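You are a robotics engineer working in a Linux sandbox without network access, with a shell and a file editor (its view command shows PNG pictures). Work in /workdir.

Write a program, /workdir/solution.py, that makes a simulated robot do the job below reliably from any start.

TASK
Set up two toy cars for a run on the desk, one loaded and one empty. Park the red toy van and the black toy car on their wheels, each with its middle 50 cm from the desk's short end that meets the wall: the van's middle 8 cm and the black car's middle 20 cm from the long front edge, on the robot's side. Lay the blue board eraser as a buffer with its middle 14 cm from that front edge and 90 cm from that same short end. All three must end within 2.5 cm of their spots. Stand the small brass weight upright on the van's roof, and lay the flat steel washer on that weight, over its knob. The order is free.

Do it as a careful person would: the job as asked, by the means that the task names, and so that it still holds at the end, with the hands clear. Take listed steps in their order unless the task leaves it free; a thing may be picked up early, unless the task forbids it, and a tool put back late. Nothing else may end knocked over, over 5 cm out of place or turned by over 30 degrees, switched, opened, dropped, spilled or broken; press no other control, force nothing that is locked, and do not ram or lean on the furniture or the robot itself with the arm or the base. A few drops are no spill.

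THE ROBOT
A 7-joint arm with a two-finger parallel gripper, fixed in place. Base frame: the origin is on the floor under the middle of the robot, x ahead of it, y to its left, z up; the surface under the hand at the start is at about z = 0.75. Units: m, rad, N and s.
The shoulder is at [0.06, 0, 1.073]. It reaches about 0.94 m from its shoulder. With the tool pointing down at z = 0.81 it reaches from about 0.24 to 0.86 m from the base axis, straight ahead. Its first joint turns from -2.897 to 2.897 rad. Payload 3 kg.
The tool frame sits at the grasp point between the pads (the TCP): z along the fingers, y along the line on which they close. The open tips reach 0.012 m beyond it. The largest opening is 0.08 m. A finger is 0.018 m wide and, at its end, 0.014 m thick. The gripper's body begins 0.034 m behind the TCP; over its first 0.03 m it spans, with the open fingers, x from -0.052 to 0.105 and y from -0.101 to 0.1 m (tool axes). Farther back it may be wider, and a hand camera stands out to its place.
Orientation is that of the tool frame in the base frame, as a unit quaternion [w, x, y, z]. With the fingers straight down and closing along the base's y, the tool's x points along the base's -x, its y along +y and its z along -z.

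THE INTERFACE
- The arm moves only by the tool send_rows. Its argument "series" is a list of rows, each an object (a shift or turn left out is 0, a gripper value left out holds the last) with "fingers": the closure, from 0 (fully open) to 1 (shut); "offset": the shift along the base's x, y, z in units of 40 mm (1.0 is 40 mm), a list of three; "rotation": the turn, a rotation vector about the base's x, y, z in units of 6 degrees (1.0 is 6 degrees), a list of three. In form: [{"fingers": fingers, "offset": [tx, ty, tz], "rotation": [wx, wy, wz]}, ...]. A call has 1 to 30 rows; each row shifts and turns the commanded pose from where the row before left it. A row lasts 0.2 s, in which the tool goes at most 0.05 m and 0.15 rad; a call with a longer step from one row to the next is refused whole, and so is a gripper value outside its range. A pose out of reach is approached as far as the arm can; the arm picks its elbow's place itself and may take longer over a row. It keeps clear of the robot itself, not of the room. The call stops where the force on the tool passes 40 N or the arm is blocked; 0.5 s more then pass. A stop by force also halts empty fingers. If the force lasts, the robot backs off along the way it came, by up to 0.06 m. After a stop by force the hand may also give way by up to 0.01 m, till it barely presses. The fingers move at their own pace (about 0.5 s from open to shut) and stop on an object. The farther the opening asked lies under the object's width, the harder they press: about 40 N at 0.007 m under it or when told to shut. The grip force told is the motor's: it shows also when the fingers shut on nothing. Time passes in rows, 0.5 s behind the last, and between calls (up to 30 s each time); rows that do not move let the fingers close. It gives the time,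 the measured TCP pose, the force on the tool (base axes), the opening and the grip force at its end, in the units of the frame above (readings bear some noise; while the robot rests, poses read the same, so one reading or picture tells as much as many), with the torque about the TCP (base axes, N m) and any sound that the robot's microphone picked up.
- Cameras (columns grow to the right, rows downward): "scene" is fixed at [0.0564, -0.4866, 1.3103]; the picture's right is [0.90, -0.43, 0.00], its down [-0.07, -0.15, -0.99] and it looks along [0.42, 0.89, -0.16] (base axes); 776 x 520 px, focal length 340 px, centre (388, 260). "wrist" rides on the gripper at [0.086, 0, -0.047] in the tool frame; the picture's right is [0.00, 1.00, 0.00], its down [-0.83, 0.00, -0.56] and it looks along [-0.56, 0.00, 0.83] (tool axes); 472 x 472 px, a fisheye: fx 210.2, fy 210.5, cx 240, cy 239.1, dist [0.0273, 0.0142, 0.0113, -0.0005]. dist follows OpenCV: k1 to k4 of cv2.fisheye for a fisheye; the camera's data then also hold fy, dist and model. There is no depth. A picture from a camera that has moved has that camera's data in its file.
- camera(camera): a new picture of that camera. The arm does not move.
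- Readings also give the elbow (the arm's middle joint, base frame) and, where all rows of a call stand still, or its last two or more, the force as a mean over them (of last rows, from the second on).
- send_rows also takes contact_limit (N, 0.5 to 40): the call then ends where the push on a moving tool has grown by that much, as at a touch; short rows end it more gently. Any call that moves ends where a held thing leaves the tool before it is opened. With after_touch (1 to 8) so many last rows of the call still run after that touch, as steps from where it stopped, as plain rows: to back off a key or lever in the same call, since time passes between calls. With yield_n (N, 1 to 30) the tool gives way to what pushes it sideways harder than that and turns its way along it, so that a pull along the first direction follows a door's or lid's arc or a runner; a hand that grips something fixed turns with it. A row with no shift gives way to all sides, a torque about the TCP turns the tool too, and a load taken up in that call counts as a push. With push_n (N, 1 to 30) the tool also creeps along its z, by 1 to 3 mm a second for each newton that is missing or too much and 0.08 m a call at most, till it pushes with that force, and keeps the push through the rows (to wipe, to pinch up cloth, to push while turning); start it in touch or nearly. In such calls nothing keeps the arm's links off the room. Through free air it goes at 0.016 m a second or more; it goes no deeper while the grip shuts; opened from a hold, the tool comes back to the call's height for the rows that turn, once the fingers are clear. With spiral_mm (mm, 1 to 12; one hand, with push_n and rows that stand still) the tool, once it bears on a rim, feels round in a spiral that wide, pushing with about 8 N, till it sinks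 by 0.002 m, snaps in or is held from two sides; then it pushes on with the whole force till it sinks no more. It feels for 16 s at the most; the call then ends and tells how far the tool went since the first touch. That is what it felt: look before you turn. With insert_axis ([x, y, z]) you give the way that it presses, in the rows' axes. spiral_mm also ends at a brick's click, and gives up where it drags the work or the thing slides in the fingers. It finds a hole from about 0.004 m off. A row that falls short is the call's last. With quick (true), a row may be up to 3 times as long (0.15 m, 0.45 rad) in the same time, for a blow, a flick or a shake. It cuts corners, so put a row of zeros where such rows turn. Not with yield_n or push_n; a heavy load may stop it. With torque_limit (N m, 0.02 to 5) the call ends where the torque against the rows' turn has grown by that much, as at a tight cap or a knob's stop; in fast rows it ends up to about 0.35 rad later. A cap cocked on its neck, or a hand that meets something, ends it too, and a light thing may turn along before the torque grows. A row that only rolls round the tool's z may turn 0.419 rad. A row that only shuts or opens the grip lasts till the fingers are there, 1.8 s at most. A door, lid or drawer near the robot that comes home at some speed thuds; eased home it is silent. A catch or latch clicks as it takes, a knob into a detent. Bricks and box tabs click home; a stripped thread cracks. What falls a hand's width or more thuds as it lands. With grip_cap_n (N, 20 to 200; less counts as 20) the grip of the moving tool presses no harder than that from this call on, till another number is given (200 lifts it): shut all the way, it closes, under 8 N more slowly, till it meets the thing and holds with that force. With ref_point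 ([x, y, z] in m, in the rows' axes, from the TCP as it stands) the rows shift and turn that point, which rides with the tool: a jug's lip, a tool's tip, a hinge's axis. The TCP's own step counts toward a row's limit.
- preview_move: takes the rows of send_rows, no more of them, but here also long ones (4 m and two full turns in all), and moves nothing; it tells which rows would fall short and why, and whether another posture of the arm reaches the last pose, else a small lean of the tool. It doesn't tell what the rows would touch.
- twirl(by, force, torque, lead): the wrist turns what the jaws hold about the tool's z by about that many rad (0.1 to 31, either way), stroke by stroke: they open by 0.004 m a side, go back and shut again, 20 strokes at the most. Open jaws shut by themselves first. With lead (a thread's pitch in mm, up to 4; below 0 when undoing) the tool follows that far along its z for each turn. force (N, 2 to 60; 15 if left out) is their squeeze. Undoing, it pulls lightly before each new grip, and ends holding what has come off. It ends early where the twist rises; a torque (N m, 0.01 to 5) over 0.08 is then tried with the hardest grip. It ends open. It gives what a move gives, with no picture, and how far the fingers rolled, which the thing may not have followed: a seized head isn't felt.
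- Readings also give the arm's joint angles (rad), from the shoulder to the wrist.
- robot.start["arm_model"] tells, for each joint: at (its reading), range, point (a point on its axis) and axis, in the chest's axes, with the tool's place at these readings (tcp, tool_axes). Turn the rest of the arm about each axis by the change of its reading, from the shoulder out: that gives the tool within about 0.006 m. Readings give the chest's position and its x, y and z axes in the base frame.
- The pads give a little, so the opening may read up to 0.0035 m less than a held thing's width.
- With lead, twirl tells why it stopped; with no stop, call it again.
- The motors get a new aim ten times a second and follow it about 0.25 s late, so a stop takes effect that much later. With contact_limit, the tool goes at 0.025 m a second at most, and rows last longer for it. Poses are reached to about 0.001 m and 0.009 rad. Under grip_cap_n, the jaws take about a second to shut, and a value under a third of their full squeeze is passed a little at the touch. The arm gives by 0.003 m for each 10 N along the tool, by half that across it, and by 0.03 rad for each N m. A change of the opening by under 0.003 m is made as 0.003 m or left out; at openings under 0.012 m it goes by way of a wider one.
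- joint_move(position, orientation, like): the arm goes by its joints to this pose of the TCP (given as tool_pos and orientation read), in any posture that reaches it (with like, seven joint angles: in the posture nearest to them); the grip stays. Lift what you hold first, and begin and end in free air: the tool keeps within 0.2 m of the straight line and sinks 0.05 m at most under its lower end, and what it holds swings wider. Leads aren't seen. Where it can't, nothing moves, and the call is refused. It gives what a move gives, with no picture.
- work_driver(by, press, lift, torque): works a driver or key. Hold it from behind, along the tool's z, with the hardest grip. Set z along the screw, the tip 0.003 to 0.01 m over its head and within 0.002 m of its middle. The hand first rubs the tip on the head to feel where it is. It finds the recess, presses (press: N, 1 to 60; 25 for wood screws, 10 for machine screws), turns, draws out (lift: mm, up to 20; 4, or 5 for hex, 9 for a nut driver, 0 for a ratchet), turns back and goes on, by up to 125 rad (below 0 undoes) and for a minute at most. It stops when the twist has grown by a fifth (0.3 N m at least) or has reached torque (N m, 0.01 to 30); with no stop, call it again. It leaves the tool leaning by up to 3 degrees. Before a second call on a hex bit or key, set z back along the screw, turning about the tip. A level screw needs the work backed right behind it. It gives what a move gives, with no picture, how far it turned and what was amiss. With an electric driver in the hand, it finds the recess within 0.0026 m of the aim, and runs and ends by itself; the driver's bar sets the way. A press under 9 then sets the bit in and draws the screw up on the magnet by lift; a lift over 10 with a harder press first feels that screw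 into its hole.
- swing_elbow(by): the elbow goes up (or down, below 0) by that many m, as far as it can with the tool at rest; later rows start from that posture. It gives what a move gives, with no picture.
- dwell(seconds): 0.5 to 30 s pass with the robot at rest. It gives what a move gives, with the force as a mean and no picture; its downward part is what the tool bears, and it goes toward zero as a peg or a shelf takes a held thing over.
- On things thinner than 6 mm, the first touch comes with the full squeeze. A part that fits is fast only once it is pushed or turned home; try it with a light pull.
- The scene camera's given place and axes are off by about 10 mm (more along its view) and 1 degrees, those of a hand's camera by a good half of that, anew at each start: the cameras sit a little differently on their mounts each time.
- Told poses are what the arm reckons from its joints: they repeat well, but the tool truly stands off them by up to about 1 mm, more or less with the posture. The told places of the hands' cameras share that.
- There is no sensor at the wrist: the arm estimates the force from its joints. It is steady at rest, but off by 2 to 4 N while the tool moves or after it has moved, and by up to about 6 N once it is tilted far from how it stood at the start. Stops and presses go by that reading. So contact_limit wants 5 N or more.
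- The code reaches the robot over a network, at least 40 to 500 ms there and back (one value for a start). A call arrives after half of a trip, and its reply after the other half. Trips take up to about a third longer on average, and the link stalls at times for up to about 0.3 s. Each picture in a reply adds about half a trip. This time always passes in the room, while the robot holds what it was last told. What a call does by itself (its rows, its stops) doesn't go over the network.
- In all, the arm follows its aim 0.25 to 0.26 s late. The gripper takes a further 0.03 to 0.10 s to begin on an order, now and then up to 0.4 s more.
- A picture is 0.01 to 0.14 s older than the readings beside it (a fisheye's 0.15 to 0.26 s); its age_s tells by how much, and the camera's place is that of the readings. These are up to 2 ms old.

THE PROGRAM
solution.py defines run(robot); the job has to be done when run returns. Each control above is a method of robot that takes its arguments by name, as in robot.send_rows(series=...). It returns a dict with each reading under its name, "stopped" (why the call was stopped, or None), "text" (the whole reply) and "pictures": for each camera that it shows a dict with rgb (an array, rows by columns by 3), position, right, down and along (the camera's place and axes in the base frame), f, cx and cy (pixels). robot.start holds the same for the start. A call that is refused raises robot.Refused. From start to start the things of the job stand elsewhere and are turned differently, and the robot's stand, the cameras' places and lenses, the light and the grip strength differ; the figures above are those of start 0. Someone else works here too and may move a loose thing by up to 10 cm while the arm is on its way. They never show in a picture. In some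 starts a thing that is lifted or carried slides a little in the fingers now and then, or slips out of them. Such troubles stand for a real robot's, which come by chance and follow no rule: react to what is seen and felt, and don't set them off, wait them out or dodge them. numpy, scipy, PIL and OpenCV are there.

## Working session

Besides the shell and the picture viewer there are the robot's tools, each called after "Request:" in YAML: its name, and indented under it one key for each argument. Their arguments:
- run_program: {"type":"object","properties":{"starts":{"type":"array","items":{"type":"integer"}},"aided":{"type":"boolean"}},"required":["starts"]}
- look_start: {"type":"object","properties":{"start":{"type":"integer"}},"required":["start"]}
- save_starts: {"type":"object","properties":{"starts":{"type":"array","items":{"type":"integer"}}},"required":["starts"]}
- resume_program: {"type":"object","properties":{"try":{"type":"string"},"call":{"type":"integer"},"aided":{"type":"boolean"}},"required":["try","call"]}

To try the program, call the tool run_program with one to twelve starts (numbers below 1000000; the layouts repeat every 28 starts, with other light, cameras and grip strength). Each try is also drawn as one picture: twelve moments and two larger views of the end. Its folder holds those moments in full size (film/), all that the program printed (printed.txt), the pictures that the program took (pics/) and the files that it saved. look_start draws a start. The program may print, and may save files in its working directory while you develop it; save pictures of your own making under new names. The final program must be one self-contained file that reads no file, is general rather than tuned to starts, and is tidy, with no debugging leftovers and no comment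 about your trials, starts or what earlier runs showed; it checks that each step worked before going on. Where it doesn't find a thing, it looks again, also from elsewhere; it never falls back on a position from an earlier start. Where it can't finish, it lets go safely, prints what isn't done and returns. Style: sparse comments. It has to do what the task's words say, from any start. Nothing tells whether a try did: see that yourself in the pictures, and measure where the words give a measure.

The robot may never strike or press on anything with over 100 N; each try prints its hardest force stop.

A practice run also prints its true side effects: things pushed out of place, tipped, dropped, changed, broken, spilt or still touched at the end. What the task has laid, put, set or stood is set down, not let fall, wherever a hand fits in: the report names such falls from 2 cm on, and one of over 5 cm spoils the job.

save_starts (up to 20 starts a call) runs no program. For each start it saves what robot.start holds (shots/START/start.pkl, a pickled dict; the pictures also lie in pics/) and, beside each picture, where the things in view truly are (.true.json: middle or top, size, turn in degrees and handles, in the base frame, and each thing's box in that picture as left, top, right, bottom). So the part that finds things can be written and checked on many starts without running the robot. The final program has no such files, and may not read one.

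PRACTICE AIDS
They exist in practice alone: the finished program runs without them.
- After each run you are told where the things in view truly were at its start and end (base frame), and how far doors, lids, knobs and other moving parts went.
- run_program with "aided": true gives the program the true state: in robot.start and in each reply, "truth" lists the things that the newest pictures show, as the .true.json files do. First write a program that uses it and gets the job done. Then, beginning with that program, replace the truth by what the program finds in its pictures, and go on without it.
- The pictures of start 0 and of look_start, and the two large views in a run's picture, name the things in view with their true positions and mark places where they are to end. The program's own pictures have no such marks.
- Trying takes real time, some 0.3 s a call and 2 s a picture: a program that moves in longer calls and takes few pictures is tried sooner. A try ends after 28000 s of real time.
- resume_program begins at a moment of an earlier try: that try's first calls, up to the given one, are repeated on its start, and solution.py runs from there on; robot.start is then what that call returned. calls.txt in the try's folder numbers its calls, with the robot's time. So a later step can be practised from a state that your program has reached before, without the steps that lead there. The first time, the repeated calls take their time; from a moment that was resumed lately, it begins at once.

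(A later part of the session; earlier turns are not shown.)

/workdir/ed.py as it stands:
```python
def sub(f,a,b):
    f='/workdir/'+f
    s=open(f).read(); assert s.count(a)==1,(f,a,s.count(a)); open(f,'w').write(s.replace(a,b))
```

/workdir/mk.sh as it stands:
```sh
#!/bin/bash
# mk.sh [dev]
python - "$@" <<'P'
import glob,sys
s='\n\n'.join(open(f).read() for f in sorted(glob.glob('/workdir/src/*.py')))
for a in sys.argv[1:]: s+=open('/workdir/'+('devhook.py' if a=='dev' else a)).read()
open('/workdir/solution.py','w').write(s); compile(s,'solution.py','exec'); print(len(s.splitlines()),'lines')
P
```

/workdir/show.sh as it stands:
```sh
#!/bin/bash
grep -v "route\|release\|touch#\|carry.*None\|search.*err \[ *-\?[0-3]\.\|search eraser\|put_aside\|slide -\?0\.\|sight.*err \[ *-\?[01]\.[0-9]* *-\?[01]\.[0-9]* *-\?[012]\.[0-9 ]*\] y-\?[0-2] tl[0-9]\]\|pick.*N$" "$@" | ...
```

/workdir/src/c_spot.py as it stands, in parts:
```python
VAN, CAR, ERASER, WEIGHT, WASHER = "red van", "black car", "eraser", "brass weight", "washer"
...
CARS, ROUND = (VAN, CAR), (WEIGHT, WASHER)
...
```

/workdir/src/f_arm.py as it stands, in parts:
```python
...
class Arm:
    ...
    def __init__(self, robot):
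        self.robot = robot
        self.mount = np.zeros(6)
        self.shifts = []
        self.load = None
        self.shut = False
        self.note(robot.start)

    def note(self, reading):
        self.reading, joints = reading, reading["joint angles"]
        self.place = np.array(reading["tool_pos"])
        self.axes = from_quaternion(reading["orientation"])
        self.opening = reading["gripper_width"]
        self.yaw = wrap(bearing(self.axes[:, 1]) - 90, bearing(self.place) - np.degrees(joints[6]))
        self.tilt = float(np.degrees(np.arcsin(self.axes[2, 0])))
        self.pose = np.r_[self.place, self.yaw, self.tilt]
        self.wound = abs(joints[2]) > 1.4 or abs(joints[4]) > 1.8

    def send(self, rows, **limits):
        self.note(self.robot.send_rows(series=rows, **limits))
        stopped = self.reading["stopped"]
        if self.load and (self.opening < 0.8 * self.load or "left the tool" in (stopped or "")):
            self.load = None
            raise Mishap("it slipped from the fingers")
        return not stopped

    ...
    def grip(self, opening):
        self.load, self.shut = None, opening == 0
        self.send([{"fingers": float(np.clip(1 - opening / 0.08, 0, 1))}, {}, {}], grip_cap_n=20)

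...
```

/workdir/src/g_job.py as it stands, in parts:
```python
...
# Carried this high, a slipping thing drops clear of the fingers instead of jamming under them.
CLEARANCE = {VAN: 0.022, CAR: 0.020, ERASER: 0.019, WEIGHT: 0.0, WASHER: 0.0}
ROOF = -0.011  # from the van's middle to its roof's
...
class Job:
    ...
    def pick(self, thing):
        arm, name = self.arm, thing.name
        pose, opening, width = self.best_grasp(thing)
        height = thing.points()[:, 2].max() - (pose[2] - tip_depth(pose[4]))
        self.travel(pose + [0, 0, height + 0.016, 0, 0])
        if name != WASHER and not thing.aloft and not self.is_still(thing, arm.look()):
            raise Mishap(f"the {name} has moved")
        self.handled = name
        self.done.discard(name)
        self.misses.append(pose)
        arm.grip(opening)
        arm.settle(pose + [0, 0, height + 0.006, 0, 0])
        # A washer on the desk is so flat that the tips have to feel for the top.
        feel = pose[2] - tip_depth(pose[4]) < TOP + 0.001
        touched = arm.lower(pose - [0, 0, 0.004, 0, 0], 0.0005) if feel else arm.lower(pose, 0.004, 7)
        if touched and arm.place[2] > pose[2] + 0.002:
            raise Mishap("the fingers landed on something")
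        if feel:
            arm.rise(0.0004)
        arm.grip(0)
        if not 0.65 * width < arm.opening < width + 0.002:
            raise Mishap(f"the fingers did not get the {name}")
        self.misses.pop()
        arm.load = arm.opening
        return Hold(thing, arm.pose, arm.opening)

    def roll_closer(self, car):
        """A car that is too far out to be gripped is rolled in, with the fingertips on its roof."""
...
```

Request:
resume_program:
  try: "049_start70029"
  call: 114
  aided: true

```text
start 70029: the program ran to its end; ended at 246 s after 10 calls; force stops 0; side effects: black car is still touched; black car wheel fr is still touched; picture: runs/059_start70029/film.png
truly, at the start (base frame, m): red toy van middle [0.559, 0.163, 0.764], turned 45.0 degrees; oak desk middle [0.787, 0.384, 0.375], turned 45.0 degrees; black toy car middle [0.827, 0.353, 0.762], turned -17.0 degrees; board eraser middle [0.39, 0.348, 0.764], turned 45.0 degrees; twenty gram weight middle [0.585, 0.378, 0.758], turned -83.0 degrees; washer middle [0.58, 0.106, 0.751], turned -51.0 degrees; microphone mute key middle [0.575, 0.511, 0.925], slid to -0.0 (shut 0.0, open 0.002); microphone head middle [0.575, 0.511, 0.87], turned to -0.0 degrees (shut 0.0, open 35.0); kit leaflet middle [0.478, 0.633, 0.751], its own corners [[0.489, 0.543, 0.75], [0.567, 0.614, 0.751], [0.468, 0.724, 0.75], [0.39, 0.653, 0.75]], 100% lying open; desk microphone middle [0.575, 0.511, 0.8], turned 45.0 degrees
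truly, at the end (base frame, m): red toy van middle [0.284, 0.468, 0.764], turned -46.0 degrees; oak desk middle [0.787, 0.384, 0.375], turned 45.0 degrees; black toy car middle [0.733, 0.211, 0.776], turned -46.0 degrees; board eraser middle [0.609, 0.224, 0.764], turned 45.0 degrees; twenty gram weight middle [0.585, 0.378, 0.758], turned -83.0 degrees; washer middle [0.58, 0.106, 0.751], turned -51.0 degrees; black car front right wheel middle [0.741, 0.186, 0.771], turned to -3.7 degrees (shut 0.0, open 360.0); black car rear right wheel middle [0.709, 0.219, 0.774], turned to -8.0 degrees (shut 0.0, open 360.0); portable drive middle [0.742, 0.335, 0.761], turned 124.0 degrees; blue toy car middle [0.685, 0.42, 0.762], turned -56.0 degrees; soft measuring tape middle [0.847, -0.062, 0.757], its own corners [[0.821, -0.083, 0.751], [1.049, -0.266, 0.75], [1.062, -0.257, 0.75], [0.82, -0.083, 0.767]], 57% lying open; clear wrapper middle [0.943, 0.399, 0.75], its own corners [[0.965, 0.352, 0.75], [0.995, 0.404, 0.75], [0.921, 0.446, 0.75], [0.891, 0.394, 0.75]], 100% lying open; white string middle [1.037, 0.265, 0.751]; clay tub middle [1.056, 0.136, 0.783], turned 45.0 degrees; desk microphone middle [0.575, 0.511, 0.8], turned 45.0 degrees; thread middle [1.008, -0.051, 0.748]
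truly, parts that move: microphone mute key slides from 0 (shut) to 2 (open) mm: -0 at the start, -0 to -0 on the way, -0 at the end; microphone head turns from 0 (shut) to 35 (open) degrees: -0 at the start, -0 to -0 on the way, -0 at the end; black car front right wheel turns from 0 (shut) to 360 (open) degrees: -6.6 at the start, -6.6 to -3.7 on the way, -3.7 at the end; black car front left wheel turns from 0 (shut) to 360 (open) degrees: -2.3 at the start, -2.3 to 1.7 on the way, 1.7 at the end; black car rear right wheel turns from 0 (shut) to 360 (open) degrees: -8 at the start, -8 to -8 on the way, -8 at the end
[  0.8446       0.3464       0.7681     162.18995005  29.89393897] 0.0299 19.0
[  0.8447       0.3467       0.7865     162.33815688  29.92521622] 0.0299 19.7 None [([0.827, 0.353, 0.78], -19.0, 0)]
[  0.8762       0.2658       0.7867     162.30894847  30.11752504] 0.0299 19.5 None [([0.858, 0.272, 0.78], -19.0, 0)]
[  0.845        0.207        0.7854     132.304169    30.10765431] 0.0288 19.3 None [([0.833, 0.221, 0.777], -48.0, 4)]
[  0.7451       0.1961       0.7863     131.96501008  29.7684108 ] 0.027 11.9 None [([0.733, 0.211, 0.776], -46.0, 15)]
[([0.733, 0.211, 0.776], -46.0, 16)]
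```

```bash
cd /workdir && ./mk.sh dev && diff -r tmp/src_049 src
```

```text
1520 lines
diff -r tmp/src_049/f_arm.py src/f_arm.py
71c71
<             self.move(*(np.r_[0.55 * heading(bearing(end)), pose[2], end[3:]] for end in (self.pose, pose)))
---
>             self.move(*(np.r_[0.55 * heading(bearing(end)), pose[2], end[3], min(end[4], 30)] for end in (self.pose, pose)))
98a99,103
> def skew(thing, yaw):
>     """The angle by which a car on its wheels swivels as the fingers close on it."""
>     return wrap(yaw - thing.yaw, period=90) * (thing.name in CARS and thing.lean < 14)
> 
> 
100c105
<     """A thing in the fingers, given in tool axes; the pads centre it between them."""
---
>     """A thing in the fingers, given in tool axes; the pads centre and square it between them."""
103a109
>         thing = Thing(thing.name, thing.place, thing.yaw + skew(thing, pose[3]), thing.pitch, thing.roll)
diff -r tmp/src_049/g_job.py src/g_job.py
11a12
> STRETCH = 0.008  # the arm's reserve beyond its easy reach
51a53,54
>             # Far out, a car may have to be taken a little askew; only by its middle, or it rolls away.
>             ways += [(7.9, thing.yaw + turn, 30.0, -0.002, width) for turn in (-20, 20, 160, 200)]
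219c222
<                    for up in (0, 0.03, 0.06, 0.12) for back in (0, 0.03, 0.06)]
---
>                    for up in (0, 0.03, 0.06, 0.12) for back in (0, 0.03, 0.06, 0.11)]
282c285,286
<             cost += 500 * strain(place, yaw, tilt)
---
>             stretch = strain(place, yaw, tilt)
>             cost += 500 * stretch
286c290
<                 opening = min(0.08, width + 2 * gap)
---
>                 opening = min(0.08, width + 2 * gap + 0.06 * abs(np.sin(np.radians(skew(thing, yaw)))))
289c293
<                 if price is not None and cost < 12:
---
>                 if price is not None and cost < 12 and stretch < STRETCH:
331a336,364
>     def roll_closer(self, car):
>         """A car that is too far out to be gripped is rolled in, with the fingertips on its roof."""
>         arm, name = self.arm, car.name
>         way = heading(wrap(car.yaw, bearing(car.xy) + 180, 180))
>         poses = [np.r_[car.xy + ahead * way, TOP + SIZE[name][2] + tip_depth(45), bearing(car.xy) + 180, 45]
>                  for ahead in (0.0, 0.01, 0.02)]
>         pose = min(poses, key=lambda pose: max(strain(pose[:3], *pose[3:]), STRETCH / 2))
>         body = np.vstack([car.points(), pose[:3] + hand_points(0) @ attitude(*pose[3:]).T])
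>         heights = self.room.heights(self.others(name), 0.004)
>         runs = []
>         for run in np.arange(0.01, 0.1, 0.01):
>             if self.room.lift(heights, body + np.r_[run * way, 0]) > 0.002:
>                 break
>             grasps = self.grasps(standing(name, car.xy + run * way, car.yaw))
>             runs += [(strain(grasp[:3], *grasp[3:]), run) for grasp, *_ in grasps[:1]]
>         if not runs or strain(pose[:3], *pose[3:]) > STRETCH:
>             raise Mishap(f"there is no way to take the {name}")
>         shift = min(runs)[1] * way
>         self.travel(pose + [0, 0, 0.012, 0, 0])
>         self.handled = name
>         arm.grip(0)
>         arm.settle(pose + [0, 0, 0.006, 0, 0], 0.002)
>         if not arm.lower(pose - [0, 0, 0.01, 0, 0], 0.0007):
>             raise Mishap(f"the fingers missed the {name}")
>         arm.rise(-0.001)
>         arm.move(arm.pose + np.r_[shift, 0, 0, 0], step=0.003)
>         self.note(standing(name, car.xy + shift, car.yaw))
>         self.let_go()
> 
375a409,410
>         if arm.shut:
>             arm.grip(0)
525a561,562
>         if name in CARS and thing.lean < 14 and not self.grasps(thing):
>             return self.roll_closer(thing)
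```

Request:
run_program:
  starts: [70261,70029]
  aided: true

```text
start 70261: the program ran to its end; ended at 641 s after 333 calls; force stops 1, the hardest at 46 N; side effects: none; picture: runs/060_start70261/film.png
truly, at the start (base frame, m): red toy van middle [0.569, 0.17, 0.764], turned 45.0 degrees; oak desk middle [0.787, 0.384, 0.375], turned 45.0 degrees; black toy car middle [0.827, 0.353, 0.762], turned -17.0 degrees; board eraser middle [0.484, 0.351, 0.764], turned 45.0 degrees; twenty gram weight middle [0.409, 0.361, 0.758], turned 116.0 degrees; washer middle [0.497, 0.242, 0.751], turned 117.0 degrees; portable drive middle [0.742, 0.335, 0.761], turned 124.0 degrees; soft measuring tape middle [0.847, -0.062, 0.757], its own corners [[0.821, -0.083, 0.751], [1.049, -0.266, 0.75], [1.062, -0.257, 0.75], [0.82, -0.083, 0.767]], 57% lying open; blue toy car middle [0.685, 0.42, 0.762], turned -56.0 degrees; blue car rear right wheel middle [0.664, 0.433, 0.756], turned to 2.1 degrees (shut 0.0, open 360.0)
truly, at the end (base frame, m): oak desk middle [0.787, 0.384, 0.375], turned 45.0 degrees; black toy car middle [0.371, 0.551, 0.762], turned -45.0 degrees; board eraser middle [0.608, 0.225, 0.764], turned 44.0 degrees; twenty gram weight middle [0.409, 0.361, 0.758], turned 116.0 degrees; washer middle [0.497, 0.242, 0.751], turned 117.0 degrees; microphone mute key middle [0.575, 0.511, 0.925], slid to -0.0 (shut 0.0, open 0.002); microphone head middle [0.575, 0.511, 0.87], turned to -0.0 degrees (shut 0.0, open 35.0); desk microphone middle [0.575, 0.511, 0.8], turned 45.0 degrees; kit leaflet middle [0.478, 0.633, 0.751], its own corners [[0.489, 0.543, 0.75], [0.567, 0.614, 0.751], [0.468, 0.724, 0.75], [0.39,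 0.653, 0.75]], 100% lying open; microphone cord middle [0.653, 0.645, 0.781]; white bottle cap middle [0.69, 0.548, 0.76], turned 45.0 degrees; phone home key middle [0.468, 0.751, 0.761], slid to -0.0 (shut 0.0, open 0.002); blue toy car middle [0.685, 0.42, 0.762], turned -56.0 degrees; pen middle [0.524, 0.781, 0.765], turned 48.0 degrees; top right desk drawer middle [0.508, 0.444, 0.614], slid to 0.0 (shut 0.0, open 0.4); paper scrap middle [0.698, 0.627, 0.751], its own corners [[0.679, 0.596, 0.751], [0.734, 0.622, 0.751], [0.717, 0.658, 0.751], [0.662, 0.632, 0.75]], 100% lying open
truly, parts that move: blue car rear right wheel turns from 0 (shut) to 360 (open) degrees: 2.1 at the start, 2.1 to 2.1 on the way, 2.1 at the end; microphone head turns from 0 (shut) to 35 (open) degrees: -0 at the start, -0 to -0 on the way, -0 at the end; top left desk drawer slides from 0 (shut) to 400 (open) mm: 0 at the start, 0 to 0 on the way, 0 at the end; phone home key slides from 0 (shut) to 2 (open) mm: -0 at the start, -0 to -0 on the way, -0 at the end; monitor screen turns from 0 (shut) to 15 (open) degrees: -0 at the start, -0 to -0 on the way, -0 at the end; top right desk drawer slides from 0 (shut) to 400 (open) mm: 0 at the start, 0 to 0 on the way, 0 at the end; microphone mute key slides from 0 (shut) to 2 (open) mm: -0 at the start, -0 to -0 on the way, -0 at the end; red van front left wheel turns from 0 (shut) to 360 (open) degrees: 0 at the start, 0 to 0 on the way, 0 at the end
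ok at the red van / red van: there is no way to look at the red van / red van: there is no way to look at the red van / red van: there is no way to look at the red van / red van: there is no way to look at the red van / black car: it slipped from the fingers / Not done: red van, brass weight, washer t641 calls 333 pics 72 cpu 54

start 70029: the program ran to its end; ended at 645 s after 318 calls; force stops 0; side effects: none; picture: runs/060_start70029/film.png
truly, at the start (base frame, m): red toy van middle [0.559, 0.163, 0.764], turned 45.0 degrees; oak desk middle [0.787, 0.384, 0.375], turned 45.0 degrees; black toy car middle [0.827, 0.353, 0.762], turned -17.0 degrees; board eraser middle [0.39, 0.348, 0.764], turned 45.0 degrees; twenty gram weight middle [0.585, 0.378, 0.758], turned -83.0 degrees; washer middle [0.58, 0.106, 0.751], turned -51.0 degrees; microphone mute key middle [0.575, 0.511, 0.925], slid to -0.0 (shut 0.0, open 0.002); microphone head middle [0.575, 0.511, 0.87], turned to -0.0 degrees (shut 0.0, open 35.0); kit leaflet middle [0.478, 0.633, 0.751], its own corners [[0.489, 0.543, 0.75], [0.567, 0.614, 0.751], [0.468, 0.724, 0.75], [0.39, 0.653, 0.75]], 100% lying open; desk microphone middle [0.575, 0.511, 0.8], turned 45.0 degrees
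truly, at the end (base frame, m): red toy van middle [0.283, 0.468, 0.764], turned -46.0 degrees; oak desk middle [0.787, 0.384, 0.375], turned 45.0 degrees; black toy car middle [0.366, 0.551, 0.762], turned -36.0 degrees; board eraser middle [0.609, 0.227, 0.764], turned 45.0 degrees; twenty gram weight middle [0.275, 0.477, 0.782], turned -91.0 degrees; washer middle [0.274, 0.478, 0.785], turned 7.0 degrees; black car front right wheel middle [0.379, 0.529, 0.756], turned to 57.6 degrees (shut 0.0, open 360.0); microphone mute key middle [0.575, 0.511, 0.925], slid to -0.0 (shut 0.0, open 0.002); microphone head middle [0.575, 0.511, 0.87], turned to -0.0 degrees (shut 0.0, open 35.0); kit leaflet middle [0.478, 0.633, 0.751], its own corners [[0.489, 0.543, 0.75], [0.567, 0.614, 0.751], [0.468, 0.724, 0.75], [0.39, 0.653, 0.75]], 100% lying open; desk microphone middle [0.575, 0.511, 0.8], turned 45.0 degrees; phone home key middle [0.468, 0.751, 0.761], slid to -0.0 (shut 0.0, open 0.002); open bead bag middle [0.335, 0.853, 0.759]; pen middle [0.524, 0.781, 0.765], turned 48.0 degrees; top right desk drawer middle [0.508, 0.444, 0.614], slid to 0.0 (shut 0.0, open 0.4); top left desk drawer middle [0.201, 0.751, 0.614], slid to 0.0 (shut 0.0, open 0.4)
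truly, parts that move: microphone mute key slides from 0 (shut) to 2 (open) mm: -0 at the start, -0 to -0 on the way, -0 at the end; microphone head turns from 0 (shut) to 35 (open) degrees: -0 at the start, -0 to -0 on the way, -0 at the end; top left desk drawer slides from 0 (shut) to 400 (open) mm: 0 at the start, 0 to 0 on the way, 0 at the end; phone home key slides from 0 (shut) to 2 (open) mm: -0 at the start, -0 to -0 on the way, -0 at the end; monitor screen turns from 0 (shut) to 15 (open) degrees: -0 at the start, -0 to -0 on the way, -0 at the end; top right desk drawer slides from 0 (shut) to 400 (open) mm: 0 at the start, 0 to 0 on the way, 0 at the end; red van front left wheel turns from 0 (shut) to 360 (open) degrees: 0 at the start, 0 to 137.7 on the way, 125.7 at the end; red van rear left wheel turns from 0 (shut) to 360 (open) degrees: 0 at the start, -73.6 to 0 on the way, -73.6 at the end
red van: it slipped from the fingers / brass weight: it slipped from the fingers / washer: it slipped from the fingers / Done. t645 calls 318 pics 61 cpu 62
```

```bash
cd /workdir && for d in runs/060*; do echo == $d; ./show.sh $d/out.txt; done
```

```text
== runs/060_start70029
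  #0-41 t58 p13 learn_desk  -> None
      stop#56 stopped in row 5: the held thing left the tool; the commanded pose is now the measured one [0.5635, 0.168, 0.7848] [1.5, -0.2, 1.0] 0.0189
  #55-56 carry red van RAISED Mishap('it slipped from the fingers')
red van: it slipped from the fingers
  #100-100 t207 p24 search black car -> None
  #100-107 t219 p26 find black car -> None
  #172-174 carry brass weight RAISED Mishap('it slipped from the fingers')
brass weight: it slipped from the fingers
      stop#246 stopped in row 16: the held thing left the tool; the commanded pose is now the measured on [0.6817, 0.2042, 0.7749] [-0.7, -0.9, 2.0] 0.0083
  #244-246 carry washer RAISED Mishap('it slipped from the fingers')
washer: it slipped from the fingers
Done.
== runs/060_start70261
  #0-43 t66 p13 learn_desk  -> None
  #56-56 t113 p17 is_still eraser -> False
  #53-56 pick eraser(0.4848 0.3529 0.7640 y45 l0 s0.76)[err [-83.2  11.9   0. ] y-5 tl0] RAISED Mishap('the eraser has moved')
red van: the eraser has moved
  #61-67 t132 p20 find eraser -> None
      stop#82 stopped in row 21: the force on the tool passed its limit at 46 N (the readings are from a [0.2853, 0.4676, 0.785] [1.4, 1.4, -0.4] 0.0
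  #78-82 carry red van RAISED Mishap('it slipped from the fingers')
red van: it slipped from the fingers
  #88-88 t180 p23 search red van -> None
  #88-96 t204 p25 sight red van -> red van(0.3051 0.4807 0.7629 y132 l114 s0.00)[err [ 356.1 -330.3    2.9] y172 tl17]
  #104-104 t221 p27 search red van -> None
  #144-144 t281 p38 search red van -> red van(-0.0329 0.7952 0.7620 y-45 l0 s0.42)[err [ 18.1 -15.8   2. ] y-5 tl17]
  #96-144 t281 p38 find red van -> None
red van: there is no way to look at the red van
red van: there is no way to look at the red van
red van: there is no way to look at the red van
red van: there is no way to look at the red van
red van: there is no way to look at the red van
red van: there is no way to look at the red van
red van: there is no way to look at the red van
red van: there is no way to look at the red van
red van: there is no way to look at the red van
  #190-190 t339 p47 search black car -> None
  #190-196 t351 p49 find black car -> None
      stop#234 stopped in row 6: the held thing left the tool; the commanded pose is now the measured one [0.8606, 0.3253, 0.7972] [-0.6, 1.1, -1.3] 0.0016
  #232-234 carry black car RAISED Mishap('it slipped from the fingers')
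black car: it slipped from the fingers
  #239-247 t447 p58 sight black car -> black car(0.8422 0.3278 0.7614 y182 l168 s0.57)[err [-0.8 -0.2 -0.6] y-180 tl0]
  #255-263 t483 p62 sight black car -> black car(0.8419 0.3280 0.7614 y182 l168 s0.58)[err [-1.1 -0.  -0.6] y-180 tl0]
Not done: red van, brass weight, washer
```

```bash
cd /workdir && python - <<'E'
from ed import sub
sub('src/g_job.py','CLEARANCE = {VAN: 0.022, CAR: 0.020,','CLEARANCE = {VAN: 0.025, CAR: 0.022,')
sub('src/g_job.py','''        self.misses.pop()
''','''        self.misses.pop()
        if name in CARS and thing.lean < 14:
            # Fingers that closed on after a slip would shoot the car away.
            arm.grip(arm.opening - 0.004)
''')
sub('src/g_job.py','''        if arm.shut:
            arm.grip(0)
        if arm.shut and arm.opening > 0.003:
''','''        arm.send([{}, {}])
        if arm.squeezes and arm.opening > 0.003:
''')
sub('src/f_arm.py','''        self.shut = False
''','')
sub('src/f_arm.py','''        self.opening = reading["gripper_width"]
''','''        self.opening, self.squeezes = reading["gripper_width"], reading["finger_force"] > 2
''')
sub('src/f_arm.py','''        if self.load and (self.opening < 0.8 * self.load or "left the tool" in (stopped or "")):
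''','''        if self.load and (self.opening < 0.8 * self.load or not self.squeezes or "left the tool" in (stopped or "")):
''')
sub('src/f_arm.py','''        self.load, self.shut = None, opening == 0
''','''        self.load = None
''')
E
grep -n "shut" src/*.py; awk 'length>130' src/*.py; grep -h " pick .*N$\| carry .*N$" runs/0[2-6]*/out.txt | awk '{print $NF}' | sort | uniq -c; ./mk.sh dev
```

```text
      1 15N
     40 16N
     63 17N
    214 18N
    132 19N
     73 20N
     13 21N
1521 lines
```

Request:
run_program:
  starts: [70261,70029,70145,70667]
  aided: true

```text
start 70261: the program ran to its end; ended at 824 s after 400 calls; force stops 0; side effects: none; picture: runs/061_start70261/film.png
truly, at the start (base frame, m): red toy van middle [0.569, 0.17, 0.764], turned 45.0 degrees; oak desk middle [0.787, 0.384, 0.375], turned 45.0 degrees; black toy car middle [0.827, 0.353, 0.762], turned -17.0 degrees; board eraser middle [0.484, 0.351, 0.764], turned 45.0 degrees; twenty gram weight middle [0.409, 0.361, 0.758], turned 116.0 degrees; washer middle [0.497, 0.242, 0.751], turned 117.0 degrees; portable drive middle [0.742, 0.335, 0.761], turned 124.0 degrees; soft measuring tape middle [0.847, -0.062, 0.757], its own corners [[0.821, -0.083, 0.751], [1.049, -0.266, 0.75], [1.062, -0.257, 0.75], [0.82, -0.083, 0.767]], 57% lying open; blue toy car middle [0.685, 0.42, 0.762], turned -56.0 degrees; blue car rear right wheel middle [0.664, 0.433, 0.756], turned to 2.1 degrees (shut 0.0, open 360.0)
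truly, at the end (base frame, m): red toy van middle [0.284, 0.466, 0.764], turned -45.0 degrees; oak desk middle [0.787, 0.384, 0.375], turned 45.0 degrees; black toy car middle [0.369, 0.551, 0.762], turned -45.0 degrees; board eraser middle [0.608, 0.225, 0.764], turned -135.0 degrees; twenty gram weight middle [0.275, 0.474, 0.782], turned 116.0 degrees; washer middle [0.275, 0.474, 0.785], turned 101.0 degrees; microphone head middle [0.575, 0.511, 0.87], turned to -0.0 degrees (shut 0.0, open 35.0); kit leaflet middle [0.478, 0.633, 0.751], its own corners [[0.489, 0.543, 0.75], [0.567, 0.614, 0.751], [0.468, 0.724, 0.75], [0.39, 0.653, 0.75]], 100% lying open; desk microphone middle [0.575, 0.511, 0.8], turned 45.0 degrees; phone home key middle [0.468, 0.751, 0.761], slid to -0.0 (shut 0.0, open 0.002); open bead bag middle [0.335, 0.853, 0.759]; top right desk drawer middle [0.508, 0.444, 0.614], slid to 0.0 (shut 0.0, open 0.4); pen middle [0.524, 0.781, 0.765], turned 48.0 degrees
truly, parts that move: blue car rear right wheel turns from 0 (shut) to 360 (open) degrees: 2.1 at the start, 2.1 to 2.1 on the way, 2.1 at the end; microphone head turns from 0 (shut) to 35 (open) degrees: -0 at the start, -0 to -0 on the way, -0 at the end; top left desk drawer slides from 0 (shut) to 400 (open) mm: 0 at the start, 0 to 0 on the way, 0 at the end; phone home key slides from 0 (shut) to 2 (open) mm: -0 at the start, -0 to -0 on the way, -0 at the end; monitor screen turns from 0 (shut) to 15 (open) degrees: -0 at the start, -0 to -0 on the way, -0 at the end; top right desk drawer slides from 0 (shut) to 400 (open) mm: 0 at the start, 0 to 0 on the way, 0 at the end; microphone mute key slides from 0 (shut) to 2 (open) mm: -0 at the start, -0 to -0 on the way, -0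 at the end; red van front left wheel turns from 0 (shut) to 360 (open) degrees: 0 at the start, 0 to 609.2 on the way, 564.5 at the end
red van: it slipped from the fingers / red van: it slipped from the fingers / red van: it slipped from the fingers / washer: it slipped from the fingers / washer: it slipped from the fingers / Done. t824 calls 400 pics 76 cpu 79

start 70029: the program ran to its end; ended at 797 s after 406 calls; force stops 0; side effects: none; picture: runs/061_start70029/film.png
truly, at the start (base frame, m): red toy van middle [0.559, 0.163, 0.764], turned 45.0 degrees; oak desk middle [0.787, 0.384, 0.375], turned 45.0 degrees; black toy car middle [0.827, 0.353, 0.762], turned -17.0 degrees; board eraser middle [0.39, 0.348, 0.764], turned 45.0 degrees; twenty gram weight middle [0.585, 0.378, 0.758], turned -83.0 degrees; washer middle [0.58, 0.106, 0.751], turned -51.0 degrees; microphone mute key middle [0.575, 0.511, 0.925], slid to -0.0 (shut 0.0, open 0.002); microphone head middle [0.575, 0.511, 0.87], turned to -0.0 degrees (shut 0.0, open 35.0); kit leaflet middle [0.478, 0.633, 0.751], its own corners [[0.489, 0.543, 0.75], [0.567, 0.614, 0.751], [0.468, 0.724, 0.75], [0.39, 0.653, 0.75]], 100% lying open; desk microphone middle [0.575, 0.511, 0.8], turned 45.0 degrees
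truly, at the end (base frame, m): red toy van middle [0.285, 0.466, 0.764], turned -45.0 degrees; oak desk middle [0.787, 0.384, 0.375], turned 45.0 degrees; black toy car middle [0.371, 0.551, 0.762], turned -45.0 degrees; board eraser middle [0.609, 0.225, 0.764], turned 45.0 degrees; twenty gram weight middle [0.274, 0.473, 0.782], turned -84.0 degrees; washer middle [0.272, 0.472, 0.784], turned -49.0 degrees; black car front right wheel middle [0.38, 0.527, 0.756], turned to 583.1 degrees (shut 0.0, open 360.0); microphone mute key middle [0.575, 0.511, 0.925], slid to -0.0 (shut 0.0, open 0.002); microphone head middle [0.575, 0.511, 0.87], turned to -0.0 degrees (shut 0.0, open 35.0); kit leaflet middle [0.478, 0.633, 0.751], its own corners [[0.489, 0.543, 0.75], [0.567, 0.614, 0.751], [0.468, 0.724, 0.75], [0.39, 0.653, 0.75]], 100% lying open; desk microphone middle [0.575, 0.511, 0.8], turned 45.0 degrees; phone home key middle [0.468, 0.751, 0.761], slid to -0.0 (shut 0.0, open 0.002); open bead bag middle [0.335, 0.853, 0.759]; top right desk drawer middle [0.508, 0.444, 0.614], slid to 0.0 (shut 0.0, open 0.4); pen middle [0.524, 0.781, 0.765], turned 48.0 degrees
truly, parts that move: microphone mute key slides from 0 (shut) to 2 (open) mm: -0 at the start, -0 to -0 on the way, -0 at the end; microphone head turns from 0 (shut) to 35 (open) degrees: -0 at the start, -0 to -0 on the way, -0 at the end; top left desk drawer slides from 0 (shut) to 400 (open) mm: 0 at the start, 0 to 0 on the way, 0 at the end; phone home key slides from 0 (shut) to 2 (open) mm: -0 at the start, -0 to -0 on the way, -0 at the end; monitor screen turns from 0 (shut) to 15 (open) degrees: -0 at the start, -0 to -0 on the way, -0 at the end; top right desk drawer slides from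 0 (shut) to 400 (open) mm: 0 at the start, 0 to 0 on the way, 0 at the end; red van front left wheel turns from 0 (shut) to 360 (open) degrees: 0 at the start, 0 to 207 on the way, 196.5 at the end; red van rear left wheel turns from 0 (shut) to 360 (open) degrees: 0 at the start, -428.7 to 0 on the way, -428.7 at the end
red van: it slipped from the fingers / eraser: it slipped from the fingers / black car: it slipped from the fingers / black car: it slipped from the fingers / Done. t797 calls 406 pics 76 cpu 77

start 70145: the program ran to its end; ended at 721 s after 311 calls; force stops 0; side effects: none; picture: runs/061_start70145/film.png
truly, at the start (base frame, m): red toy van middle [0.643, 0.223, 0.764], turned 45.0 degrees; oak desk middle [0.752, 0.349, 0.375], turned 45.0 degrees; black toy car middle [0.792, 0.318, 0.762], turned -17.0 degrees; board eraser middle [0.383, 0.423, 0.764], turned 45.0 degrees; twenty gram weight middle [0.523, 0.393, 0.758], turned -150.0 degrees; washer middle [0.647, 0.005, 0.751], turned -27.0 degrees; microphone mute key middle [0.54, 0.476, 0.925], slid to -0.0 (shut 0.0, open 0.002); microphone head middle [0.54, 0.476, 0.87], turned to -0.0 degrees (shut 0.0, open 35.0); desk microphone middle [0.54, 0.476, 0.8], turned 45.0 degrees; kit leaflet middle [0.443, 0.598, 0.751], its own corners [[0.453, 0.508, 0.75], [0.531, 0.578, 0.751], [0.432, 0.688, 0.75], [0.354, 0.618, 0.75]], 100% lying open; blue toy car middle [0.649, 0.384, 0.762], turned -56.0 degrees; white bottle cap middle [0.654, 0.513, 0.76], turned 45.0 degrees; microphone cord middle [0.617, 0.61, 0.781]; portable drive middle [0.706, 0.3, 0.761], turned 124.0 degrees; top right desk drawer middle [0.472, 0.408, 0.614], slid to 0.0 (shut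 0.0, open 0.4); paper scrap middle [0.663, 0.592, 0.751], its own corners [[0.644, 0.561, 0.751], [0.698, 0.586, 0.751], [0.681, 0.623, 0.751], [0.627, 0.597, 0.75]], 100% lying open
truly, at the end (base frame, m): red toy van middle [0.249, 0.432, 0.764], turned -45.0 degrees; oak desk middle [0.752, 0.349, 0.375], turned 45.0 degrees; black toy car middle [0.333, 0.517, 0.762], turned -45.0 degrees; board eraser middle [0.574, 0.19, 0.764], turned 45.0 degrees; twenty gram weight middle [0.241, 0.44, 0.782], turned -161.0 degrees; washer middle [0.239, 0.44, 0.785], turned -24.0 degrees; black car front right wheel middle [0.343, 0.493, 0.756], turned to 338.7 degrees (shut 0.0, open 360.0); microphone head middle [0.54, 0.476, 0.87], turned to -0.0 degrees (shut 0.0, open 35.0); kit leaflet middle [0.443, 0.598, 0.751], its own corners [[0.453, 0.508, 0.75], [0.531, 0.578, 0.751], [0.432, 0.688, 0.75], [0.354, 0.618, 0.75]], 100% lying open; desk microphone middle [0.54, 0.476, 0.8], turned 45.0 degrees; phone home key middle [0.433, 0.716, 0.761], slid to -0.0 (shut 0.0, open 0.002); open bead bag middle [0.3, 0.818, 0.759]; top right desk drawer middle [0.472, 0.408, 0.614], slid to 0.0 (shut 0.0, open 0.4); pen middle [0.489, 0.746, 0.765], turned 48.0 degrees
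truly, parts that move: microphone mute key slides from 0 (shut) to 2 (open) mm: -0 at the start, -0 to -0 on the way, -0 at the end; microphone head turns from 0 (shut) to 35 (open) degrees: -0 at the start, -0 to -0 on the way, -0 at the end; top right desk drawer slides from 0 (shut) to 400 (open) mm: 0 at the start, 0 to 0 on the way, 0 at the end; phone home key slides from 0 (shut) to 2 (open) mm: -0 at the start, -0 to -0 on the way, -0 at the end; top left desk drawer slides from 0 (shut) to 400 (open) mm: 0 at the start, 0 to 0 on the way, 0 at the end; monitor screen turns from 0 (shut) to 15 (open) degrees: -0 at the start, -0 to -0 on the way, -0 at the end; red van rear left wheel turns from 0 (shut) to 360 (open) degrees: 0 at the start, -886.4 to 0 on the way, -885.9 at the end; monitor power key slides from 0 (shut) to 2 (open) mm: -0 at the start, -0 to -0 on the way, -0 at the end
red van: it slipped from the fingers / black car: it slipped from the fingers / brass weight: it slipped from the fingers / Done. t721 calls 311 pics 60 cpu 69

start 70667: the program ran to its end; ended at 733 s after 300 calls; force stops 0; side effects: none; picture: runs/061_start70667/film.png
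truly, at the start (base frame, m): red toy van middle [0.578, 0.172, 0.764], turned 45.0 degrees; oak desk middle [0.752, 0.349, 0.375], turned 45.0 degrees; black toy car middle [0.792, 0.318, 0.762], turned -17.0 degrees; board eraser middle [0.448, 0.317, 0.764], turned 45.0 degrees; twenty gram weight middle [0.566, 0.292, 0.758], turned 119.0 degrees; washer middle [0.544, 0.058, 0.751], turned 118.0 degrees; microphone mute key middle [0.54, 0.476, 0.925], slid to -0.0 (shut 0.0, open 0.002); microphone head middle [0.54, 0.476, 0.87], turned to -0.0 degrees (shut 0.0, open 35.0); portable drive middle [0.707, 0.3, 0.761], turned 124.0 degrees; blue toy car middle [0.649, 0.384, 0.762], turned -56.0 degrees; desk microphone middle [0.54, 0.476, 0.8], turned 45.0 degrees
truly, at the end (base frame, m): red toy van middle [0.25, 0.431, 0.764], turned -45.0 degrees; oak desk middle [0.752, 0.349, 0.375], turned 45.0 degrees; black toy car middle [0.335, 0.516, 0.762], turned -45.0 degrees; board eraser middle [0.572, 0.189, 0.764], turned 45.0 degrees; twenty gram weight middle [0.24, 0.439, 0.782], turned -154.0 degrees; washer middle [0.239, 0.439, 0.785], turned 117.0 degrees; black car front right wheel middle [0.344, 0.492, 0.756], turned to -3.0 degrees (shut 0.0, open 360.0); microphone head middle [0.54, 0.476, 0.87], turned to -0.0 degrees (shut 0.0, open 35.0); kit leaflet middle [0.443, 0.598, 0.751], its own corners [[0.453, 0.508, 0.75], [0.531, 0.578, 0.751], [0.432, 0.688, 0.75], [0.354, 0.618, 0.75]], 100% lying open; desk microphone middle [0.54, 0.476, 0.8], turned 45.0 degrees; phone home key middle [0.433, 0.716, 0.761], slid to -0.0 (shut 0.0, open 0.002); open bead bag middle [0.3, 0.818, 0.759]; top right desk drawer middle [0.472, 0.408, 0.614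], slid to 0.0 (shut 0.0, open 0.4); pen middle [0.489, 0.746, 0.765], turned 48.0 degrees
truly, parts that move: microphone mute key slides from 0 (shut) to 2 (open) mm: -0 at the start, -0 to -0 on the way, -0 at the end; microphone head turns from 0 (shut) to 35 (open) degrees: -0 at the start, -0 to -0 on the way, -0 at the end; phone home key slides from 0 (shut) to 2 (open) mm: -0 at the start, -0 to -0 on the way, -0 at the end; top left desk drawer slides from 0 (shut) to 400 (open) mm: 0 at the start, 0 to 0 on the way, 0 at the end; monitor screen turns from 0 (shut) to 15 (open) degrees: -0 at the start, -0 to -0 on the way, -0 at the end; top right desk drawer slides from 0 (shut) to 400 (open) mm: 0 at the start, 0 to 0 on the way, 0 at the end; red van rear left wheel turns from 0 (shut) to 360 (open) degrees: 0 at the start, -577.7 to 0 on the way, -561.3 at the end; red van front left wheel turns from 0 (shut) to 360 (open) degrees: 0 at the start, -282.2 to 182.6 on the way, -265.6 at the end
red van: it slipped from the fingers / brass weight: it slipped from the fingers / Done. t733 calls 300 pics 57 cpu 63
```

```bash
cd /workdir && for d in runs/061*; do echo == $d; ./show.sh $d/out.txt; done; python tmp/s1.py | tail -n +12
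```

```text
== runs/061_start70029
  #0-41 t58 p13 learn_desk  -> None
      stop#58 stopped in row 22: the held thing left the tool; the commanded pose is now the measured on [0.5738, 0.2032, 0.7874] [0.5, -2.6, 1.7] 0.0247
  #56-58 carry red van RAISED Mishap('it slipped from the fingers')
red van: it slipped from the fingers
  #107-107 t216 p25 search black car -> None
  #107-114 t228 p27 find black car -> None
      stop#128 stopped in row 27: the held thing left the tool; the commanded pose is now the measured on [0.5501, 0.2749, 0.7944] [-1.0, -2.7, 1.1] 0.0205
  #126-128 carry eraser RAISED Mishap('it slipped from the fingers')
eraser: it slipped from the fingers
  #138-138 t266 p31 search black car -> None
  #138-145 t279 p33 find black car -> None
      stop#187 stopped in row 21: the held thing left the tool; the commanded pose is now the measured on [0.4855, 0.3911, 0.7869] [2.7, -0.9, 1.6] 0.0256
  #183-187 carry black car RAISED Mishap('it slipped from the fingers')
black car: it slipped from the fingers
  #193-193 t370 p40 search black car -> None
  #193-200 t390 p42 sight black car -> black car(0.4921 0.3803 0.7614 y-79 l168 s0.11)[err [-13.9  45.3  -0.6] y-8 tl0]
  #200-207 t402 p44 find black car -> None
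  #211-219 t428 p47 sight black car -> black car(0.5052 0.3348 0.7600 y109 l0 s0.72)[err [-0.8 -0.2 -2. ] y180 tl0]
  #228-228 t441 p49 sight black car -> black car(0.5052 0.3349 0.7600 y108 l0 s0.71)[err [-0.8 -0.1 -2. ] y179 tl0]
      stop#238 stopped in row 20: the held thing left the tool; the commanded pose is now the measured on [0.4501, 0.4286, 0.7835] [1.5, -1.2, 0.6] 0.0252
  #236-238 carry black car RAISED Mishap('it slipped from the fingers')
black car: it slipped from the fingers
  #244-255 t499 p53 sight black car -> black car(0.4562 0.4274 0.7600 y113 l0 s0.71)[err [ 0.2  0.4 -2. ] y179 tl0]
  #263-263 t512 p55 sight black car -> black car(0.4551 0.4266 0.7600 y114 l0 s0.70)[err [-0.9 -0.4 -2. ] y180 tl0]
  #377-382 t738 p70 sight washer -> washer(0.2716 0.4722 0.7853 y0 l13 s0.52)[err [-0.4  0.2  1.3] y0 tl12]
  #397-402 t785 p76 sight washer -> washer(0.2715 0.4720 0.7850 y0 l13 s0.57)[err [-0.5 -0.   1. ] y0 tl12]
Done.
== runs/061_start70145
  #0-42 t71 p13 learn_desk  -> None
      stop#61 stopped in row 7: the held thing left the tool; the commanded pose is now the measured one [0.3371, 0.3363, 0.7883] [2.3, 1.3, -1.5] 0.0249
  #57-61 carry red van RAISED Mishap('it slipped from the fingers')
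red van: it slipped from the fingers
  #100-100 t229 p24 search black car -> None
  #100-106 t242 p26 find black car -> None
      stop#148 stopped in row 22: the held thing left the tool; the commanded pose is now the measured on [0.7893, 0.2173, 0.7834] [2.1, 2.5, -0.2] 0.0249
  #146-148 carry black car RAISED Mishap('it slipped from the fingers')
black car: it slipped from the fingers
  #214-216 carry brass weight RAISED Mishap('it slipped from the fingers')
brass weight: it slipped from the fingers
Done.
== runs/061_start70261
  #0-43 t68 p13 learn_desk  -> None
      stop#90 stopped in row 30: the held thing left the tool; the commanded pose is now the measured on [0.5763, 0.249, 0.7874] [-1.2, -1.4, -0.5] 0.025
  #88-90 carry red van RAISED Mishap('it slipped from the fingers')
red van: it slipped from the fingers
      stop#121 stopped in row 15: the held thing left the tool; the commanded pose is now the measured on [0.5616, 0.2862, 0.7868] [0.3, -1.7, -1.8] 0.0246
  #119-121 carry red van RAISED Mishap('it slipped from the fingers')
red van: it slipped from the fingers
      stop#155 stopped in row 26: the held thing left the tool; the commanded pose is now the measured on [0.2925, 0.4661, 0.788] [-0.1, -0.3, -1.1] 0.025
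  #152-155 carry red van RAISED Mishap('it slipped from the fingers')
red van: it slipped from the fingers
  #198-198 t411 p42 search black car -> None
  #198-204 t423 p44 find black car -> None
  #230-230 t476 p47 sight eraser -> eraser(0.6086 0.2266 0.7640 y44 l0 s0.79)[err [0.6 1.6 0. ] y179 tl0]
      stop#305 stopped in row 20: the held thing left the tool; the commanded pose is now the measured on [0.4619, 0.3575, 0.7754] [-1.0, -0.7, -0.5] 0.0034
  #303-305 carry washer RAISED Mishap('it slipped from the fingers')
washer: it slipped from the fingers
      stop#335 stopped in row 27: the held thing left the tool; the commanded pose is now the measured on [0.3353, 0.486, 0.774] [-0.7, -0.1, -0.4] 0.0
  #333-335 carry washer RAISED Mishap('it slipped from the fingers')
washer: it slipped from the fingers
  #380-380 t771 p71 sight eraser -> eraser(0.6087 0.2265 0.7640 y44 l0 s0.79)[err [0.7 1.5 0. ] y179 tl0]
Done.
== runs/061_start70667
  #0-42 t76 p13 learn_desk  -> None
      stop#58 stopped in row 5: the held thing left the tool; the commanded pose is now the measured one [0.5778, 0.1726, 0.7871] [-0.3, 0.6, -1.4] 0.0249
  #57-58 carry red van RAISED Mishap('it slipped from the fingers')
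red van: it slipped from the fingers
  #106-106 t248 p24 search black car -> None
  #106-114 t265 p26 find black car -> None
      stop#183 stopped in row 6: the held thing left the tool; the commanded pose is now the measured one [0.5353, 0.2978, 0.7762] [0.4, -0.2, 0.2] 0.0108
  #181-183 carry brass weight RAISED Mishap('it slipped from the fingers')
brass weight: it slipped from the fingers
Done.
057_start70029 bla call 230 row 4 tilt 30 lift 18 at [0.92 0.08] w 0.0626 moved 22 mm dir -61 yaw -68.0 lean 0
057_start70029 bla call 295 row 20 tilt 30 lift 17 at [0.85 0.22] w 0.0549 moved 145 mm dir 47 yaw -128.0 lean 0
060_start70029 red call 56 row 5 tilt -0 lift 19 at [0.56 0.17] w 0.0189 moved 20 mm dir -128 yaw 10.0 lean 1
060_start70261 bla call 234 row 6 tilt 30 lift 29 at [0.86 0.33] w 0.0016 moved 18 mm dir 171 yaw 2.0 lean 0
061_start70029 red call 58 row 22 tilt 0 lift 22 at [0.57 0.2 ] w 0.0247 moved 27 mm dir -153 yaw 31.0 lean 0
061_start70029 bla call 187 row 21 tilt 30 lift 19 at [0.49 0.39] w 0.0256 moved 60 mm dir -70 yaw -71.0 lean 0
061_start70029 bla call 238 row 20 tilt -0 lift 19 at [0.45 0.43] w 0.0252 moved 6 mm dir -15 yaw -66.0 lean 0
061_start70145 red call 61 row 7 tilt 0 lift 22 at [0.34 0.34] w 0.0249 moved 8 mm dir 152 yaw -44.0 lean 0
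061_start70145 bla call 148 row 22 tilt 0 lift 18 at [0.79 0.22] w 0.0249 moved 26 mm dir 15 yaw -37.0 lean 0
061_start70261 red call 90 row 30 tilt -0 lift 22 at [0.58 0.25] w 0.025 moved 20 mm dir -50 yaw -94.0 lean 0
061_start70261 red call 121 row 15 tilt -0 lift 21 at [0.56 0.29] w 0.0246 moved 40 mm dir -159 yaw 17.0 lean 0
061_start70261 red call 155 row 26 tilt 0 lift 22 at [0.29 0.47] w 0.025 moved 11 mm dir 27 yaw -61.0 lean 0
061_start70667 red call 58 row 5 tilt -0 lift 21 at [0.58 0.17] w 0.0249 moved 6 mm dir 33 yaw 48.0 lean 0
```

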